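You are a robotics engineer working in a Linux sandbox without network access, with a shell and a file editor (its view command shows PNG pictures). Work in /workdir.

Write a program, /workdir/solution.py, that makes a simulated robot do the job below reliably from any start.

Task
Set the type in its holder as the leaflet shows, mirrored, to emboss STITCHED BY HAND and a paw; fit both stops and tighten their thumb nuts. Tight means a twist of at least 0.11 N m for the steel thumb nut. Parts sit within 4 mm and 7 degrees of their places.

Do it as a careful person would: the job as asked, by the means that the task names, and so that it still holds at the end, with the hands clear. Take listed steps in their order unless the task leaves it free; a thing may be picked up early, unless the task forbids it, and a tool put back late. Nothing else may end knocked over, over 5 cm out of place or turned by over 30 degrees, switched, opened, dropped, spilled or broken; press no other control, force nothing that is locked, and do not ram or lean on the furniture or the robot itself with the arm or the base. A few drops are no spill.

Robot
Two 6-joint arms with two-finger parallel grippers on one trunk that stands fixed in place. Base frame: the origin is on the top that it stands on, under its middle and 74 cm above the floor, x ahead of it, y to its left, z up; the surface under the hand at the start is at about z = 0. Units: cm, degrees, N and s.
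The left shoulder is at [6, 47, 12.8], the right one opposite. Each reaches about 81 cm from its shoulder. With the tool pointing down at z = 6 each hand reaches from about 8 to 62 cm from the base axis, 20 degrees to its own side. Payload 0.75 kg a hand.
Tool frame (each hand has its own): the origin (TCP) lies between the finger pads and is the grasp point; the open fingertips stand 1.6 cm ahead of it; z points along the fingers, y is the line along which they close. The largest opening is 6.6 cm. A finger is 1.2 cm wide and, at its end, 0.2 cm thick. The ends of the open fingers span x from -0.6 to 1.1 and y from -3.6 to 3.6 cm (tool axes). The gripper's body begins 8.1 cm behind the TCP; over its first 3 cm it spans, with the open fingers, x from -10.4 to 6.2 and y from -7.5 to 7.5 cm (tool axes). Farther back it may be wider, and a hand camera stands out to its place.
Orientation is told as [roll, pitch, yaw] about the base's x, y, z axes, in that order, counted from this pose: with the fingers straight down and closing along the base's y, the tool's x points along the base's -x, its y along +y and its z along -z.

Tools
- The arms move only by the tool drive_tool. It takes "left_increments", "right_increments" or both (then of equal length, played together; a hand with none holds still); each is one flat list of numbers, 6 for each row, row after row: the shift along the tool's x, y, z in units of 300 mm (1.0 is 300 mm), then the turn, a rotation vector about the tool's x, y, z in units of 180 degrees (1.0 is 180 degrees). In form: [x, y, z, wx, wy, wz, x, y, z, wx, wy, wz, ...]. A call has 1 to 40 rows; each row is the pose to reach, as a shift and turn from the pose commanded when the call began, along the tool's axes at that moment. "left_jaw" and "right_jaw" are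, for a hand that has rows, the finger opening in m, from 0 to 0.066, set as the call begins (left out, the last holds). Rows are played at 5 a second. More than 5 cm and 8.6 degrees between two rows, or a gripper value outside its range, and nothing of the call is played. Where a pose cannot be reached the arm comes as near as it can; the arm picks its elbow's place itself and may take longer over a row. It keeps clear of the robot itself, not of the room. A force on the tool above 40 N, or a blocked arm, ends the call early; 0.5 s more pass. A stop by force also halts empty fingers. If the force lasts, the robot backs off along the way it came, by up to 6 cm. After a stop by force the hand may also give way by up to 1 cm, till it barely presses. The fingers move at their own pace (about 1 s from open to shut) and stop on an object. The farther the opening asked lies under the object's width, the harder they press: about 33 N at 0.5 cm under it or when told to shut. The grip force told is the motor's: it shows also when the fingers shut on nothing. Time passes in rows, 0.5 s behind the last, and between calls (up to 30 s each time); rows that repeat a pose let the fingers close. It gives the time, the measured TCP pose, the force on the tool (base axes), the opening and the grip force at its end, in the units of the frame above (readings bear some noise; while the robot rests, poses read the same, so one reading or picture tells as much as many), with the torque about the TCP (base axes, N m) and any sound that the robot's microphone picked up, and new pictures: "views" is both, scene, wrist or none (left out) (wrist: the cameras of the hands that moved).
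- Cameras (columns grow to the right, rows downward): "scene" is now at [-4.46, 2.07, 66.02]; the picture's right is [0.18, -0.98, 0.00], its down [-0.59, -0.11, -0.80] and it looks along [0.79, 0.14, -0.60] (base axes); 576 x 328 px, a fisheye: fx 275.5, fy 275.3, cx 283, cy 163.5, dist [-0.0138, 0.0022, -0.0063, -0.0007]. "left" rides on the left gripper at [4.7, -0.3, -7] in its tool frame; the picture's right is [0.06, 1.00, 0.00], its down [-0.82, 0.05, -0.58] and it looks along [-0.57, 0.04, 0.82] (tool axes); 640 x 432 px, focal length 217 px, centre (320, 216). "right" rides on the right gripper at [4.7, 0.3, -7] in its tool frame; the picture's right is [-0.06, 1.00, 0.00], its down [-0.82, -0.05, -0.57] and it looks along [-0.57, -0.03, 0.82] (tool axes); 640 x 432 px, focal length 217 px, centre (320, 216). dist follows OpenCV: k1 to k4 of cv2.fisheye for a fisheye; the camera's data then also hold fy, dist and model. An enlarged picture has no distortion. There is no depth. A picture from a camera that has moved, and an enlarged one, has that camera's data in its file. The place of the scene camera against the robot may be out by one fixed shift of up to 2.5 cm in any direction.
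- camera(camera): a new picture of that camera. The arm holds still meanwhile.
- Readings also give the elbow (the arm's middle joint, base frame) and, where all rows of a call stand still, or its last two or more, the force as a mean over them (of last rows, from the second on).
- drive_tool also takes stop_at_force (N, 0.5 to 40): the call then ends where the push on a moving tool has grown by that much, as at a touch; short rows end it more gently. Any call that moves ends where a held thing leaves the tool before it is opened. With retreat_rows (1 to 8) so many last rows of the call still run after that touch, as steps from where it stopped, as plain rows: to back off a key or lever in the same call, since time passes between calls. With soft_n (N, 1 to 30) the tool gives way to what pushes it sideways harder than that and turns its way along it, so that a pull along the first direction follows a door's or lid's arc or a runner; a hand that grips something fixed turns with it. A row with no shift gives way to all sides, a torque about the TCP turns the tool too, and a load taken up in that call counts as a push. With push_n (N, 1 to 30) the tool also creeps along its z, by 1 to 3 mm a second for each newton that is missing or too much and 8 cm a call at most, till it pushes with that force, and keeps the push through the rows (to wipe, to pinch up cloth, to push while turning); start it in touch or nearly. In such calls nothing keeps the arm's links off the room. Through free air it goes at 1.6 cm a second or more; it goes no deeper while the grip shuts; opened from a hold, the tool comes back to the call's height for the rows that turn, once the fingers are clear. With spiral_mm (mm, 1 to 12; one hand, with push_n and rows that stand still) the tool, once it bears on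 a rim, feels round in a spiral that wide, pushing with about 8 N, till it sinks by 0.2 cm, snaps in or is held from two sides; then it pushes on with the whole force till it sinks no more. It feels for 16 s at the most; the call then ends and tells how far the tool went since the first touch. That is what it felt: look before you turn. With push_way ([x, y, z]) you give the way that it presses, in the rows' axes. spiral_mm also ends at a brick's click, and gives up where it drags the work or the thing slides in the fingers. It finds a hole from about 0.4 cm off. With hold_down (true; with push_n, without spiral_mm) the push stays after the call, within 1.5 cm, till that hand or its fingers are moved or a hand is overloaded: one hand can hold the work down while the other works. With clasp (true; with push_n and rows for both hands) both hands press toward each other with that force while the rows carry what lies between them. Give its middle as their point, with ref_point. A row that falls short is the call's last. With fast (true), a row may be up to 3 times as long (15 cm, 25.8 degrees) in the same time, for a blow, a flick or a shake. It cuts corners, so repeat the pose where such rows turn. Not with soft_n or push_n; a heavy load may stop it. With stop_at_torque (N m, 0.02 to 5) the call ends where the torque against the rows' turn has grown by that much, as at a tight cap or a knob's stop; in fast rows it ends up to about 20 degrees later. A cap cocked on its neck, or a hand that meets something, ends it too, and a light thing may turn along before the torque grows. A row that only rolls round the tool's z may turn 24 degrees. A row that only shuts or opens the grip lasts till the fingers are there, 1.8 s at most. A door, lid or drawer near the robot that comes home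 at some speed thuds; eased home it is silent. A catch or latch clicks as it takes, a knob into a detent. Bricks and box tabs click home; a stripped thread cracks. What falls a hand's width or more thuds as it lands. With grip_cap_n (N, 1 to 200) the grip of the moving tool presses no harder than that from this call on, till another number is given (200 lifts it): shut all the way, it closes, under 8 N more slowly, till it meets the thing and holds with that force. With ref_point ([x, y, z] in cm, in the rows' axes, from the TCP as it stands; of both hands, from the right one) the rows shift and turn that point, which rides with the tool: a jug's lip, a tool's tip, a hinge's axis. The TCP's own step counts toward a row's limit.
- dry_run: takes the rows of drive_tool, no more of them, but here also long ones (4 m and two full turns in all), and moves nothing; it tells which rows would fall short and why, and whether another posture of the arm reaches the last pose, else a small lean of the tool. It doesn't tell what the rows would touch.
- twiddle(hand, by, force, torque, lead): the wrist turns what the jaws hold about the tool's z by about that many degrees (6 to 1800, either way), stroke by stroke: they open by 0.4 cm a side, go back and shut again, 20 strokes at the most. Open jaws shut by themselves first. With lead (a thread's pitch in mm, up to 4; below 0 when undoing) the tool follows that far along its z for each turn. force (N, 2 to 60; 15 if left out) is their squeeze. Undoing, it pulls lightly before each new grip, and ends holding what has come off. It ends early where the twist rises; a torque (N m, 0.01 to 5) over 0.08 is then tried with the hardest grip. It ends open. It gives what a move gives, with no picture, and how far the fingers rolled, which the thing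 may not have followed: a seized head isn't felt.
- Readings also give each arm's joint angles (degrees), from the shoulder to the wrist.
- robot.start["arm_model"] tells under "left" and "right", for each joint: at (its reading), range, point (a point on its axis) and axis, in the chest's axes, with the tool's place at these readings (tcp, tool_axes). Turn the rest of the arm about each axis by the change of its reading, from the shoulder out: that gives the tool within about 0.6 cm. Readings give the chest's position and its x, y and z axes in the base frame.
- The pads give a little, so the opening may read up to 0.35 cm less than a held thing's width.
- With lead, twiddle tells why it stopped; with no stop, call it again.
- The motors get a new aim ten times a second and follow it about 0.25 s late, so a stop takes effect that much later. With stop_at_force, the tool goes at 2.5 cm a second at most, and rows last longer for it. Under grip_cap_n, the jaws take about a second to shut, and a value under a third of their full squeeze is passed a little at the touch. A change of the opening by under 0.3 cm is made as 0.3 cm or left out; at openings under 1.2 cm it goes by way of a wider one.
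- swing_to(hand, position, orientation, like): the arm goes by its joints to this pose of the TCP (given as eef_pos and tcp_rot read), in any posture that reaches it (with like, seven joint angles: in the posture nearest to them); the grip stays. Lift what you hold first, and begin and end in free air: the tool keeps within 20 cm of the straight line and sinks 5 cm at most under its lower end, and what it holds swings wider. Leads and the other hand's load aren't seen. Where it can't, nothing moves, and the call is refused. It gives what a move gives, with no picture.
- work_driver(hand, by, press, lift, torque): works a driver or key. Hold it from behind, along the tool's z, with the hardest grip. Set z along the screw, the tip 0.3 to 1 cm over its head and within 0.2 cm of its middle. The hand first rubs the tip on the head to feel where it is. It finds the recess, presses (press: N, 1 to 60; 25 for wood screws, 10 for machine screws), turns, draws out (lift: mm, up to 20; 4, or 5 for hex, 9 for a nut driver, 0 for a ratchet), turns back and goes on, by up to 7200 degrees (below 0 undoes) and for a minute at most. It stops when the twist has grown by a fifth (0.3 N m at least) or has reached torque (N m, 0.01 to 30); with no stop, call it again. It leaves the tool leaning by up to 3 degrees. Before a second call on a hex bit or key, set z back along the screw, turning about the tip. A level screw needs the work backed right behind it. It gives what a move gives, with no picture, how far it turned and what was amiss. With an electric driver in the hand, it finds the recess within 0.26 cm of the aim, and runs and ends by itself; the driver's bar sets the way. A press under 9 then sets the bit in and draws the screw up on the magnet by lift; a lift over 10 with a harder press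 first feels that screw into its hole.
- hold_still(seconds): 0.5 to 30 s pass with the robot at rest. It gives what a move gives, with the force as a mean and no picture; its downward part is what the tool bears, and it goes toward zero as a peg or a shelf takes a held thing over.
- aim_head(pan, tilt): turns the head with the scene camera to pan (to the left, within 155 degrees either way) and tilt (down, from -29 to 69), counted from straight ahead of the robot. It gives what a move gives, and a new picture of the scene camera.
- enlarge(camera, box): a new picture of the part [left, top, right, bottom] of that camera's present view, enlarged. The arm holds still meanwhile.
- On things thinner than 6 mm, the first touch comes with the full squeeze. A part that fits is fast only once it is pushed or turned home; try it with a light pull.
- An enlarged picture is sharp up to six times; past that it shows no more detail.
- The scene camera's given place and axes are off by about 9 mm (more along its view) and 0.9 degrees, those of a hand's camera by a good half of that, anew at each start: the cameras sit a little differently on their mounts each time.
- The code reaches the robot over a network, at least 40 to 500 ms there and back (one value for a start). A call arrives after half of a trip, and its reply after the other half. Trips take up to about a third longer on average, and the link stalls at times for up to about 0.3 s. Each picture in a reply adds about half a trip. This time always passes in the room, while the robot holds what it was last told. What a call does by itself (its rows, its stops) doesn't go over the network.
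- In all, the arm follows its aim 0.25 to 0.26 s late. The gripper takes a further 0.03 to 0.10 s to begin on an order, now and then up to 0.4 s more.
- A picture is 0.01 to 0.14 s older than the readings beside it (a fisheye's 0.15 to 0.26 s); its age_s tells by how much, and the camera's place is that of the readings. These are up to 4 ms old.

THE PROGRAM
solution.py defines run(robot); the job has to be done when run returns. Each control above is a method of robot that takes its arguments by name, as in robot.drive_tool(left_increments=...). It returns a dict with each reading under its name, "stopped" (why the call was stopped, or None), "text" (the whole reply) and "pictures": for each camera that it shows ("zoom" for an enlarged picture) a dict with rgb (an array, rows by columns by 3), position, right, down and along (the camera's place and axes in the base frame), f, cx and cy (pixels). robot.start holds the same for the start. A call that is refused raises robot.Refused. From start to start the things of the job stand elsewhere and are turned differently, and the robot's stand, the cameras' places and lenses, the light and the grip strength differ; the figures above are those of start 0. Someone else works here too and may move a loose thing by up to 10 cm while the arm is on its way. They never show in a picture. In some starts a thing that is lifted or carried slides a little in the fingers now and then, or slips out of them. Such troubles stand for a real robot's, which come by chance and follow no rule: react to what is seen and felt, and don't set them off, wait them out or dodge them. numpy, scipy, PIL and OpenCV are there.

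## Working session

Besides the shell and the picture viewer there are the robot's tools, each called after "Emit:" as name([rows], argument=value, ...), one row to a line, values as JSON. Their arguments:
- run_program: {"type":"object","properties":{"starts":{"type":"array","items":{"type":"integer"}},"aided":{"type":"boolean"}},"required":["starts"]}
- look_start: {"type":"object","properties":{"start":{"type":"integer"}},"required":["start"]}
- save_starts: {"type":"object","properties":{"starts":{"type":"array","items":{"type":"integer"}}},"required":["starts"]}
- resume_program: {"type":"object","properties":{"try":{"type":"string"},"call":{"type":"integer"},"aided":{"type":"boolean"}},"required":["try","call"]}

Start 0 reads:
clock: 0.0
left_eef_pos: [34.36, 8.61, 21.17]
left_tcp_rot: [0.7, 0.5, -0.1]
left_force: [0.1, 0.8, -0.2]
left_wrist_torque: [-0.04, -0.06, 0.01]
left_finger_gap: 6.59
left_finger_force: 0.1
left_joint angles: [53.6, 25.5, 0.0, 57.2, 0.0, 98.2, 53.4]
left_elbow: [16.91, 32.29, 37.31]
right_eef_pos: [28.53, -21.04, 30.23]
right_tcp_rot: [-0.4, 0.3, 0.0]
right_force: [-0.5, -0.6, -0.1]
right_wrist_torque: [0.0, -0.01, -0.01]
right_finger_gap: 6.59
right_finger_force: 0.0
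right_joint angles: [49.1, -0.9, 0.0, 76.8, 0.0, 104.7, 49.0]
right_elbow: [9.61, -42.91, 42.9]
chest position: [-0.02, 0.01, 12.82]
chest axes: [[1.0, -0.0002, 0.0], [0.0002, 1.0, 0.0], [0.0, 0.0, 1.0]]
head pan, tilt: [10.2, 36.9]
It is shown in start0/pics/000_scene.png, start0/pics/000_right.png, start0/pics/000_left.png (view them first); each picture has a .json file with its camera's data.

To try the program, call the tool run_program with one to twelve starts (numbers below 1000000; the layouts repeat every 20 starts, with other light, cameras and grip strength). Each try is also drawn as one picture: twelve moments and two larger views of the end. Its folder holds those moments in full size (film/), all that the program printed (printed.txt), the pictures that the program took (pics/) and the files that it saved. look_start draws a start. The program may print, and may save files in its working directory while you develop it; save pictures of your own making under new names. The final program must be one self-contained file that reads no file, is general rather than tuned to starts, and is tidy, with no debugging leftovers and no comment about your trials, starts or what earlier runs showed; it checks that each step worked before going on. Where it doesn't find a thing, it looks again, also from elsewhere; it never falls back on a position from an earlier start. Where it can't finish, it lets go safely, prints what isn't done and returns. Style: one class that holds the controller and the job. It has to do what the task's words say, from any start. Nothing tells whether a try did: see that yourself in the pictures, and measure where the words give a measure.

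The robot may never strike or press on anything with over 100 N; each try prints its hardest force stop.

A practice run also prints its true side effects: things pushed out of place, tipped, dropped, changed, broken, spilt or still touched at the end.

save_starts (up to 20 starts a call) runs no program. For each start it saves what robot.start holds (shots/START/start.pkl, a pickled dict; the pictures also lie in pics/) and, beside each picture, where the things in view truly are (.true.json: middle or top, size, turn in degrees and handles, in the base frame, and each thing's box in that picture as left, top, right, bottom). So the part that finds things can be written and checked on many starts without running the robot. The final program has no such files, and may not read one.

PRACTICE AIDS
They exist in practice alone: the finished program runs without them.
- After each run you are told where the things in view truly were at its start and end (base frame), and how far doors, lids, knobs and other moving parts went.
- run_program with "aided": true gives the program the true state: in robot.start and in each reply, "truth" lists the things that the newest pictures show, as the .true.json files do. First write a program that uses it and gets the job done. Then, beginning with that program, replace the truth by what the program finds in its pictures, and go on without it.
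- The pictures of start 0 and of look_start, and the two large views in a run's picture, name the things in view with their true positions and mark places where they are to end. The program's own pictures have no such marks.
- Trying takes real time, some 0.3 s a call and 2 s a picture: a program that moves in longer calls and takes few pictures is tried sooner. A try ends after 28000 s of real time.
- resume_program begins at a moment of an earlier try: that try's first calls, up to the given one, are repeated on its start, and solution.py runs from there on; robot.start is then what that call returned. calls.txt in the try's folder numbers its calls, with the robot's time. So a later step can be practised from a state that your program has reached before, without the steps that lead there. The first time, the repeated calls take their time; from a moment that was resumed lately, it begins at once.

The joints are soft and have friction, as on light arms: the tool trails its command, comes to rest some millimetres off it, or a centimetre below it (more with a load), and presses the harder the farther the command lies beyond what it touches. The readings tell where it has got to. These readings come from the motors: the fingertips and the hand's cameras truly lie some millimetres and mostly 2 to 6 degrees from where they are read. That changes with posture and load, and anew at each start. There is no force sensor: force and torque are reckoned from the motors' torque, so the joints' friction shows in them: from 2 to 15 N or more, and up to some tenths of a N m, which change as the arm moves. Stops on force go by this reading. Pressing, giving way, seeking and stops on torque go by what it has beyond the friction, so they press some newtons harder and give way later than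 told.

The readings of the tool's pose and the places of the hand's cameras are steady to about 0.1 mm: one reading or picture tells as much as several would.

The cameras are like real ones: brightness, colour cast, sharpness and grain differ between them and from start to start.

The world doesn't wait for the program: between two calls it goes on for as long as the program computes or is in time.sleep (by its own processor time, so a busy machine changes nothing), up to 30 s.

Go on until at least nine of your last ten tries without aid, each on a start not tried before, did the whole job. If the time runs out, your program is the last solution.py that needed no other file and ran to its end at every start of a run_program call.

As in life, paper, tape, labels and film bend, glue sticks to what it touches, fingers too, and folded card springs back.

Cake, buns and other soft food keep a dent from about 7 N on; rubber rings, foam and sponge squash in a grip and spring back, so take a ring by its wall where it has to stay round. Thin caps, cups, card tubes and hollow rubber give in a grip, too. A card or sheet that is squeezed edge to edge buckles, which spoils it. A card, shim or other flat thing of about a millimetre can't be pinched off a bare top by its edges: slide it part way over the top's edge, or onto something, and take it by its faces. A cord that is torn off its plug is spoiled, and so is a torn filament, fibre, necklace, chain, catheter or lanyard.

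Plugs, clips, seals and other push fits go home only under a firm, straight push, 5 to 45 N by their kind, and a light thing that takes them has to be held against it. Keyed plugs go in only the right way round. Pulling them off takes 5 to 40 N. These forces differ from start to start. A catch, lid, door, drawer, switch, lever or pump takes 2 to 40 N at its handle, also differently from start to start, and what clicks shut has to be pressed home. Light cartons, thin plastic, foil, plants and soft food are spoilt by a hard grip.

```bash
cd /workdir; ls -laR . | head -50; cat start0/pics/*.json; nproc; free -g; python3 -c "import cv2, scipy, numpy; print(cv2.__version__, scipy.__version__, numpy.__version__)"; pip list 2>/dev/null
```

```text
.:
total 16
drwxr-xr-x  4 agent agent 4096 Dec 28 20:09 .
drwxr-xr-x 22 root  root  4096 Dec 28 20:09 ..
drwxr-xr-x  2 agent agent 4096 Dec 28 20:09 pics
drwxr-xr-x  3 agent agent 4096 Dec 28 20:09 start0

./pics:
total 8
drwxr-xr-x 2 agent agent 4096 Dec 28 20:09 .
drwxr-xr-x 4 agent agent 4096 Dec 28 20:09 ..

./start0:
total 12
drwxr-xr-x 3 agent agent 4096 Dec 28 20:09 .
drwxr-xr-x 4 agent agent 4096 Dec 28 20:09 ..
drwxr-xr-x 2 agent agent 4096 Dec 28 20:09 pics

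./start0/pics:
total 1072
drwxr-xr-x 2 agent agent   4096 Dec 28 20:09 .
drwxr-xr-x 3 agent agent   4096 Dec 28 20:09 ..
-rw-r--r-- 1 agent agent    193 Jan  1  1970 000_left.json
-rw-r--r-- 1 agent agent 397527 Jan  1  1970 000_left.png
-rw-r--r-- 1 agent agent    196 Jan  1  1970 000_right.json
-rw-r--r-- 1 agent agent 372852 Jan  1  1970 000_right.png
-rw-r--r-- 1 agent agent    272 Jan  1  1970 000_scene.json
-rw-r--r-- 1 agent agent 298200 Jan  1  1970 000_scene.png
{"position": [29.72, 8.28, 28.3], "right": [-0.0583, 0.9982, 0.0131], "down": [0.8217, 0.0405, 0.5685], "along": [0.5669, 0.0439, -0.8226], "f": 216.7, "cx": 320.0, "cy": 216.0, "age_s": 0.041}{"position": [23.92, -20.68, 37.28], "right": [0.0594, 0.9982, -0.0073], "down": [0.8205, -0.0447, 0.57], "along": [0.5686, -0.0398, -0.8217], "f": 216.7, "cx": 320.0, "cy": 216.0, "age_s": 0.025}{"position": [-4.46, 2.07, 66.02], "right": [0.1762, -0.9843, 0.0], "down": [-0.5915, -0.1059, -0.7993], "along": [0.7868, 0.1409, -0.6009], "f": 275.5, "cx": 283.0, "cy": 163.5, "fy": 275.3, "dist": [-0.0138, 0.0022, -0.0063, -0.0007], "model": "fisheye", "age_s": 0.256}2
               total        used        free      shared  buff/cache   available
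Mem:               3           0           3           0           0           3
Swap:              0           0           0
4.12.0 1.16.1 2.3.5
```

View /workdir/start0/pics/000_scene.png

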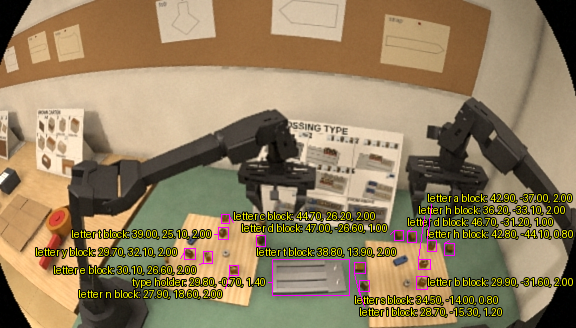

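View /workdir/start0/pics/000_right.png

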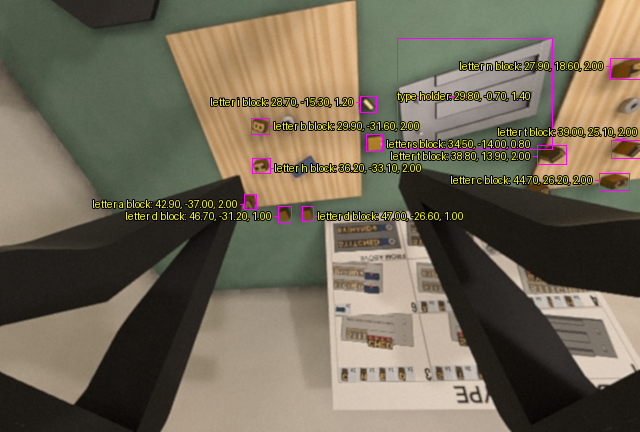

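View /workdir/start0/pics/000_left.png

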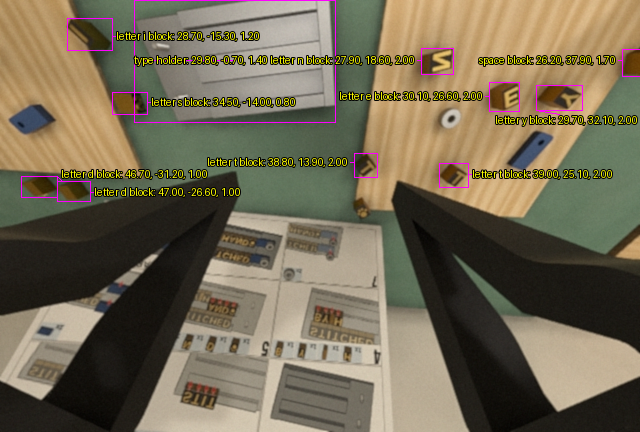

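Emit:
save_starts(starts=[0,1,2,3,4,5,6,7,8,9,10,11,12,13,14,15,16,17,18,19])

```text
shots/0: start.pkl, pics/000_scene.true.json, pics/000_right.true.json, pics/000_left.true.json
shots/1: start.pkl, pics/000_scene.true.json, pics/000_right.true.json, pics/000_left.true.json
shots/2: start.pkl, pics/000_scene.true.json, pics/000_right.true.json, pics/000_left.true.json
shots/3: start.pkl, pics/000_scene.true.json, pics/000_right.true.json, pics/000_left.true.json
shots/4: start.pkl, pics/000_scene.true.json, pics/000_right.true.json, pics/000_left.true.json
shots/5: start.pkl, pics/000_scene.true.json, pics/000_right.true.json, pics/000_left.true.json
shots/6: start.pkl, pics/000_scene.true.json, pics/000_right.true.json, pics/000_left.true.json
shots/7: start.pkl, pics/000_scene.true.json, pics/000_right.true.json, pics/000_left.true.json
shots/8: start.pkl, pics/000_scene.true.json, pics/000_right.true.json, pics/000_left.true.json
shots/9: start.pkl, pics/000_scene.true.json, pics/000_right.true.json, pics/000_left.true.json
shots/10: start.pkl, pics/000_scene.true.json, pics/000_right.true.json, pics/000_left.true.json
shots/11: start.pkl, pics/000_scene.true.json, pics/000_right.true.json, pics/000_left.true.json
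shots/12: start.pkl, pics/000_scene.true.json, pics/000_right.true.json, pics/000_left.true.json
shots/13: start.pkl, pics/000_scene.true.json, pics/000_right.true.json, pics/000_left.true.json
shots/14: start.pkl, pics/000_scene.true.json, pics/000_right.true.json, pics/000_left.true.json
shots/15: start.pkl, pics/000_scene.true.json, pics/000_right.true.json, pics/000_left.true.json
shots/16: start.pkl, pics/000_scene.true.json, pics/000_right.true.json, pics/000_left.true.json
shots/17: start.pkl, pics/000_scene.true.json, pics/000_right.true.json, pics/000_left.true.json
shots/18: start.pkl, pics/000_scene.true.json, pics/000_right.true.json, pics/000_left.true.json
shots/19: start.pkl, pics/000_scene.true.json, pics/000_right.true.json, pics/000_left.true.json
```

Emit:
look_start(start=1)

```text
clock: 0.0
left_eef_pos: [34.19, 9.25, 21.2]
left_tcp_rot: [0.7, 0.4, 0.0]
left_force: [1.2, 1.2, -0.1]
left_wrist_torque: [-0.01, -0.02, 0.07]
left_finger_gap: 6.59
left_finger_force: 0.0
left_joint angles: [53.3, 23.8, 0.0, 59.8, -0.1, 97.2, 53.2]
left_elbow: [16.5, 32.9, 37.9]
right_eef_pos: [29.87, -19.11, 29.22]
right_tcp_rot: [-0.4, 0.4, 0.0]
right_force: [-0.1, 0.0, -0.4]
right_wrist_torque: [-0.01, -0.05, -0.01]
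right_finger_gap: 6.59
right_finger_force: 0.2
right_joint angles: [49.4, 3.4, 0.0, 73.5, 0.1, 103.7, 49.3]
right_elbow: [11.02, -41.09, 42.4]
chest position: [-0.02, 0.01, 12.79]
chest axes: [[1.0, -0.0002, 0.0], [0.0002, 1.0, 0.0], [0.0, 0.0, 1.0]]
head pan, tilt: [6.8, 56.2]
pictures: runs/002_start1/pics/000_scene.png, runs/002_start1/pics/000_right.png, runs/002_start1/pics/000_left.png
```

```bash
cd /workdir; python3 - <<'E'
import json,pickle
for c in ['scene','right','left']:
    d=json.load(open(f'shots/0/pics/000_{c}.true.json'))
    print(c, type(d))
    if isinstance(d,dict):
        for k,v in d.items():
            if isinstance(v,list):
                for x in v: print('  ',x)
            else: print(k,v)
    else:
        for x in d: print('  ',x)
s=pickle.load(open('shots/0/start.pkl','rb'))
for k,v in s.items():
    if k!='pictures': print(k,v)
for k,v in s['pictures'].items(): print(k,{a:b for a,b in v.items() if a!='rgb'})
E
ls -R shots/0 runs
```

```text
scene <class 'dict'>
time_s 0.0
   {'name': 'type holder', 'centre': [29.8, -0.7, 1.4], 'size': [18.8, 9.2, 2.7], 'yaw': 101.0, 'tilt': 0, 'foot_top_z': [0.0, 2.7], 'box': [272, 259, 349, 295]}
   {'name': 'letter s block', 'centre': [34.5, -14.0, 0.8], 'size': [1.5, 2.0, 2.3], 'yaw': 178.0, 'tilt': 90, 'foot_top_z': [0.0, 1.5], 'box': [354, 262, 365, 273]}
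   {'name': 'letter t block', 'centre': [39.0, 25.1, 2.0], 'size': [1.5, 2.0, 2.3], 'yaw': 68.0, 'tilt': 0, 'foot_top_z': [0.8, 3.1], 'box': [218, 227, 228, 239]}
   {'name': 'letter i block', 'centre': [28.7, -15.3, 1.2], 'size': [1.0, 2.0, 2.3], 'yaw': 133.0, 'tilt': 0, 'foot_top_z': [0.0, 2.3], 'box': [359, 280, 369, 291]}
   {'name': 'letter t block', 'centre': [38.8, 13.9, 2.0], 'size': [1.5, 2.0, 2.3], 'yaw': 48.0, 'tilt': 0, 'foot_top_z': [0.8, 3.1], 'box': [256, 235, 265, 246]}
   {'name': 'letter c block', 'centre': [44.7, 26.2, 2.0], 'size': [1.6, 2.0, 2.3], 'yaw': 18.0, 'tilt': 0, 'foot_top_z': [0.8, 3.1], 'box': [221, 214, 229, 223]}
   {'name': 'letter h block', 'centre': [42.8, -44.1, 0.8], 'size': [1.6, 2.0, 2.3], 'yaw': 165.0, 'tilt': 90, 'foot_top_z': [0.0, 1.6], 'box': [444, 243, 454, 255]}
   {'name': 'letter e block', 'centre': [30.1, 26.6, 2.0], 'size': [1.4, 2.0, 2.3], 'yaw': -56.0, 'tilt': 0, 'foot_top_z': [0.8, 3.1], 'box': [203, 251, 212, 263]}
   {'name': 'letter d block', 'centre': [46.7, -31.2, 1.0], 'size': [1.6, 2.0, 2.3], 'yaw': -76.0, 'tilt': 90, 'foot_top_z': [0.0, 2.0], 'box': [407, 231, 416, 242]}
   {'name': 'letter b block', 'centre': [29.9, -31.6, 2.0], 'size': [1.4, 2.0, 2.3], 'yaw': 157.0, 'tilt': 0, 'foot_top_z': [0.8, 3.1], 'box': [416, 276, 427, 289]}
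   {'name': 'letter y block', 'centre': [29.7, 32.1, 2.0], 'size': [1.5, 2.0, 2.3], 'yaw': -15.0, 'tilt': 0, 'foot_top_z': [0.8, 3.1], 'box': [184, 248, 195, 259]}
   {'name': 'space block', 'centre': [26.2, 37.9, 1.7], 'size': [0.8, 2.0, 1.9], 'yaw': 124.0, 'tilt': 0, 'foot_top_z': [0.8, 2.7]}
   {'name': 'letter h block', 'centre': [36.2, -33.1, 2.0], 'size': [1.6, 2.0, 2.3], 'yaw': 8.0, 'tilt': 0, 'foot_top_z': [0.8, 3.1], 'box': [418, 259, 430, 269]}
   {'name': 'letter a block', 'centre': [42.9, -37.0, 2.0], 'size': [1.6, 2.0, 2.3], 'yaw': 82.0, 'tilt': 0, 'foot_top_z': [0.8, 3.1], 'box': [427, 240, 436, 251]}
   {'name': 'letter n block', 'centre': [27.9, 18.6, 2.0], 'size': [1.6, 2.0, 2.3], 'yaw': -162.0, 'tilt': 0, 'foot_top_z': [0.8, 3.1], 'box': [229, 265, 238, 275]}
   {'name': 'letter d block', 'centre': [47.0, -26.6, 1.0], 'size': [1.6, 2.0, 2.3], 'yaw': 99.0, 'tilt': 90, 'foot_top_z': [0.0, 2.0], 'box': [394, 230, 403, 240]}
right <class 'dict'>
time_s 0.0
   {'name': 'type holder', 'centre': [29.8, -0.7, 1.4], 'size': [18.8, 9.2, 2.7], 'yaw': 101.0, 'tilt': 0, 'foot_top_z': [0.0, 2.7], 'box': [397, 38, 552, 149]}
   {'name': 'letter s block', 'centre': [34.5, -14.0, 0.8], 'size': [1.5, 2.0, 2.3], 'yaw': 178.0, 'tilt': 90, 'foot_top_z': [0.0, 1.5], 'box': [366, 134, 382, 151]}
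   {'name': 'letter t block', 'centre': [39.0, 25.1, 2.0], 'size': [1.5, 2.0, 2.3], 'yaw': 68.0, 'tilt': 0, 'foot_top_z': [0.8, 3.1], 'box': [611, 140, 640, 158]}
   {'name': 'letter i block', 'centre': [28.7, -15.3, 1.2], 'size': [1.0, 2.0, 2.3], 'yaw': 133.0, 'tilt': 0, 'foot_top_z': [0.0, 2.3], 'box': [360, 96, 376, 112]}
   {'name': 'letter t block', 'centre': [38.8, 13.9, 2.0], 'size': [1.5, 2.0, 2.3], 'yaw': 48.0, 'tilt': 0, 'foot_top_z': [0.8, 3.1], 'box': [537, 145, 566, 164]}
   {'name': 'letter c block', 'centre': [44.7, 26.2, 2.0], 'size': [1.6, 2.0, 2.3], 'yaw': 18.0, 'tilt': 0, 'foot_top_z': [0.8, 3.1], 'box': [599, 173, 629, 190]}
   {'name': 'letter h block', 'centre': [42.8, -44.1, 0.8], 'size': [1.6, 2.0, 2.3], 'yaw': 165.0, 'tilt': 90, 'foot_top_z': [0.0, 1.6]}
   {'name': 'letter e block', 'centre': [30.1, 26.6, 2.0], 'size': [1.4, 2.0, 2.3], 'yaw': -56.0, 'tilt': 0, 'foot_top_z': [0.8, 3.1]}
   {'name': 'letter d block', 'centre': [46.7, -31.2, 1.0], 'size': [1.6, 2.0, 2.3], 'yaw': -76.0, 'tilt': 90, 'foot_top_z': [0.0, 2.0], 'box': [278, 206, 291, 222]}
   {'name': 'letter b block', 'centre': [29.9, -31.6, 2.0], 'size': [1.4, 2.0, 2.3], 'yaw': 157.0, 'tilt': 0, 'foot_top_z': [0.8, 3.1], 'box': [251, 118, 269, 134]}
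   {'name': 'letter y block', 'centre': [29.7, 32.1, 2.0], 'size': [1.5, 2.0, 2.3], 'yaw': -15.0, 'tilt': 0, 'foot_top_z': [0.8, 3.1]}
   {'name': 'space block', 'centre': [26.2, 37.9, 1.7], 'size': [0.8, 2.0, 1.9], 'yaw': 124.0, 'tilt': 0, 'foot_top_z': [0.8, 2.7]}
   {'name': 'letter h block', 'centre': [36.2, -33.1, 2.0], 'size': [1.6, 2.0, 2.3], 'yaw': 8.0, 'tilt': 0, 'foot_top_z': [0.8, 3.1], 'box': [252, 158, 270, 173]}
   {'name': 'letter a block', 'centre': [42.9, -37.0, 2.0], 'size': [1.6, 2.0, 2.3], 'yaw': 82.0, 'tilt': 0, 'foot_top_z': [0.8, 3.1], 'box': [244, 194, 256, 209]}
   {'name': 'letter n block', 'centre': [27.9, 18.6, 2.0], 'size': [1.6, 2.0, 2.3], 'yaw': -162.0, 'tilt': 0, 'foot_top_z': [0.8, 3.1], 'box': [610, 58, 640, 79]}
   {'name': 'letter d block', 'centre': [47.0, -26.6, 1.0], 'size': [1.6, 2.0, 2.3], 'yaw': 99.0, 'tilt': 90, 'foot_top_z': [0.0, 2.0], 'box': [302, 206, 313, 221]}
left <class 'dict'>
time_s 0.0
   {'name': 'type holder', 'centre': [29.8, -0.7, 1.4], 'size': [18.8, 9.2, 2.7], 'yaw': 101.0, 'tilt': 0, 'foot_top_z': [0.0, 2.7], 'box': [134, 0, 335, 122]}
   {'name': 'letter s block', 'centre': [34.5, -14.0, 0.8], 'size': [1.5, 2.0, 2.3], 'yaw': 178.0, 'tilt': 90, 'foot_top_z': [0.0, 1.5], 'box': [112, 92, 147, 114]}
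   {'name': 'letter t block', 'centre': [39.0, 25.1, 2.0], 'size': [1.5, 2.0, 2.3], 'yaw': 68.0, 'tilt': 0, 'foot_top_z': [0.8, 3.1], 'box': [439, 163, 468, 187]}
   {'name': 'letter i block', 'centre': [28.7, -15.3, 1.2], 'size': [1.0, 2.0, 2.3], 'yaw': 133.0, 'tilt': 0, 'foot_top_z': [0.0, 2.3], 'box': [67, 18, 112, 50]}
   {'name': 'letter t block', 'centre': [38.8, 13.9, 2.0], 'size': [1.5, 2.0, 2.3], 'yaw': 48.0, 'tilt': 0, 'foot_top_z': [0.8, 3.1], 'box': [354, 153, 377, 177]}
   {'name': 'letter c block', 'centre': [44.7, 26.2, 2.0], 'size': [1.6, 2.0, 2.3], 'yaw': 18.0, 'tilt': 0, 'foot_top_z': [0.8, 3.1]}
   {'name': 'letter h block', 'centre': [42.8, -44.1, 0.8], 'size': [1.6, 2.0, 2.3], 'yaw': 165.0, 'tilt': 90, 'foot_top_z': [0.0, 1.6]}
   {'name': 'letter e block', 'centre': [30.1, 26.6, 2.0], 'size': [1.4, 2.0, 2.3], 'yaw': -56.0, 'tilt': 0, 'foot_top_z': [0.8, 3.1], 'box': [489, 82, 519, 111]}
   {'name': 'letter d block', 'centre': [46.7, -31.2, 1.0], 'size': [1.6, 2.0, 2.3], 'yaw': -76.0, 'tilt': 90, 'foot_top_z': [0.0, 2.0], 'box': [21, 176, 57, 197]}
   {'name': 'letter b block', 'centre': [29.9, -31.6, 2.0], 'size': [1.4, 2.0, 2.3], 'yaw': 157.0, 'tilt': 0, 'foot_top_z': [0.8, 3.1]}
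   {'name': 'letter y block', 'centre': [29.7, 32.1, 2.0], 'size': [1.5, 2.0, 2.3], 'yaw': -15.0, 'tilt': 0, 'foot_top_z': [0.8, 3.1], 'box': [536, 85, 582, 110]}
   {'name': 'space block', 'centre': [26.2, 37.9, 1.7], 'size': [0.8, 2.0, 1.9], 'yaw': 124.0, 'tilt': 0, 'foot_top_z': [0.8, 2.7], 'box': [622, 49, 640, 76]}
   {'name': 'letter h block', 'centre': [36.2, -33.1, 2.0], 'size': [1.6, 2.0, 2.3], 'yaw': 8.0, 'tilt': 0, 'foot_top_z': [0.8, 3.1]}
   {'name': 'letter a block', 'centre': [42.9, -37.0, 2.0], 'size': [1.6, 2.0, 2.3], 'yaw': 82.0, 'tilt': 0, 'foot_top_z': [0.8, 3.1]}
   {'name': 'letter n block', 'centre': [27.9, 18.6, 2.0], 'size': [1.6, 2.0, 2.3], 'yaw': -162.0, 'tilt': 0, 'foot_top_z': [0.8, 3.1], 'box': [421, 48, 453, 74]}
   {'name': 'letter d block', 'centre': [47.0, -26.6, 1.0], 'size': [1.6, 2.0, 2.3], 'yaw': 99.0, 'tilt': 90, 'foot_top_z': [0.0, 2.0], 'box': [57, 181, 90, 201]}
stopped None
text clock: 0.0
left_eef_pos: [34.36, 8.61, 21.17]
left_tcp_rot: [0.7, 0.5, -0.1]
left_force: [0.1, 0.8, -0.2]
left_wrist_torque: [-0.04, -0.06, 0.01]
left_finger_gap: 6.59
left_finger_force: 0.1
left_joint angles: [53.6, 25.5, 0.0, 57.2, 0.0, 98.2, 53.4]
left_elbow: [16.91, 32.29, 37.31]
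right_eef_pos: [28.53, -21.04, 30.23]
right_tcp_rot: [-0.4, 0.3, 0.0]
right_force: [-0.5, -0.6, -0.1]
right_wrist_torque: [0.0, -0.01, -0.01]
right_finger_gap: 6.59
right_finger_force: 0.0
right_joint angles: [49.1, -0.9, 0.0, 76.8, 0.0, 104.7, 49.0]
right_elbow: [9.61, -42.91, 42.9]
chest position: [-0.02, 0.01, 12.82]
chest axes: [[1.0, -0.0002, 0.0], [0.0002, 1.0, 0.0], [0.0, 0.0, 1.0]]
head pan, tilt: [10.2, 36.9]
clock 0.0
left_eef_pos [34.36, 8.61, 21.17]
left_tcp_rot [0.7, 0.5, -0.1]
left_force [0.1, 0.8, -0.2]
left_wrist_torque [-0.04, -0.06, 0.01]
left_finger_gap 6.59
left_finger_force 0.1
left_joint angles [53.6, 25.5, 0.0, 57.2, 0.0, 98.2, 53.4]
left_elbow [16.91, 32.29, 37.31]
right_eef_pos [28.53, -21.04, 30.23]
right_tcp_rot [-0.4, 0.3, 0.0]
right_force [-0.5, -0.6, -0.1]
right_wrist_torque [0.0, -0.01, -0.01]
right_finger_gap 6.59
right_finger_force 0.0
right_joint angles [49.1, -0.9, 0.0, 76.8, 0.0, 104.7, 49.0]
right_elbow [9.61, -42.91, 42.9]
chest position [-0.02, 0.01, 12.82]
chest axes [[1.0, -0.0002, 0.0], [0.0002, 1.0, 0.0], [0.0, 0.0, 1.0]]
head pan, tilt [10.2, 36.9]
arm_model {'left': {'at': [53.56, 25.49, 0.0, 57.2, -0.04, 98.2, 53.43], 'range': [[-175.0, 175.0], [-104.0, 70.0], [0.0, 0.0], [2.0, 178.0], [-175.0, 175.0], [-105.0, 126.0], [-175.0, 175.0]], 'point': [[6.0, 47.0, -4.8], [6.0, 47.0, 0.0], [6.0, 47.0, 0.0], [16.86, 32.29, 24.52], [28.64, 16.33, 27.07], [34.53, 8.35, 28.34], [34.44, 8.49, 17.87]], 'axis': [[0.0, 0.0, -1.0], [0.8045, 0.5939, 0.0], [0.0, 0.0, 0.0], [0.8045, 0.5939, 0.0], [-0.5891, 0.798, -0.1273], [0.8045, 0.594, 0.0006], [0.0087, -0.0129, 0.9999]], 'slides': [False, False, False, False, False, False, False], 'tcp': [34.37, 8.61, 8.37], 'tool_axes': [[-1.0, 0.0014, 0.0079], [0.0015, 0.9999, 0.0128], [-0.0079, 0.0129, -0.9999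]]}, 'right': {'at': [49.06, -0.89, 0.0, 76.76, 0.05, 104.67, 48.99], 'range': [[-175.0, 175.0], [-104.0, 70.0], [0.0, 0.0], [2.0, 178.0], [-175.0, 175.0], [-105.0, 126.0], [-175.0, 175.0]], 'point': [[6.0, -47.0, -4.8], [6.0, -47.0, 0.0], [6.0, -47.0, 0.0], [9.59, -42.86, 30.09], [22.3, -28.21, 34.98], [28.66, -20.88, 37.42], [28.59, -20.95, 26.94]], 'axis': [[0.0, 0.0, 1.0], [-0.7554, 0.6553, 0.0], [0.0, 0.0, 0.0], [-0.7554, 0.6553, 0.0], [0.6355, 0.7325, 0.2442], [-0.7555, 0.6552, 0.0008], [-0.0067, -0.0065, -1.0]], 'slides': [False, False, False, False, False, False, False], 'tcp': [28.53, -21.01, 17.44], 'tool_axes': [[-1.0, -0.0006, 0.0059], [-0.0006, 1.0, -0.0065], [-0.0059, -0.0065, -1.0]]}}
scene {'position': array([-4.46,  2.07, 66.02]), 'right': array([ 0.1762, -0.9843,  0.    ]), 'down': array([-0.5915, -0.1059, -0.7993]), 'along': array([ 0.7868,  0.1409, -0.6009]), 'f': 275.5, 'cx': 283.0, 'cy': 163.5, 'fy': 275.3, 'dist': array([-0.0138,  0.0022, -0.0063, -0.0007]), 'model': 'fisheye', 'age_s': 0.256}
right {'position': array([ 23.92, -20.68,  37.28]), 'right': array([ 0.0594,  0.9982, -0.0073]), 'down': array([ 0.8205, -0.0447,  0.57  ]), 'along': array([ 0.5686, -0.0398, -0.8217]), 'f': 216.7, 'cx': 320.0, 'cy': 216.0, 'age_s': 0.025}
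left {'position': array([29.72,  8.28, 28.3 ]), 'right': array([-0.0583,  0.9982,  0.0131]), 'down': array([0.8217, 0.0405, 0.5685]), 'along': array([ 0.5669,  0.0439, -0.8226]), 'f': 216.7, 'cx': 320.0, 'cy': 216.0, 'age_s': 0.041}
runs:
002_start1

runs/002_start1:
pics

runs/002_start1/pics:
000_left.json
000_left.png
000_right.json
000_right.png
000_scene.json
000_scene.png

shots/0:
pics
start.pkl

shots/0/pics:
000_left.json
000_left.png
000_left.true.json
000_right.json
000_right.png
000_right.true.json
000_scene.json
000_scene.png
000_scene.true.json
```

View /workdir/runs/002_start1/pics/000_scene.png

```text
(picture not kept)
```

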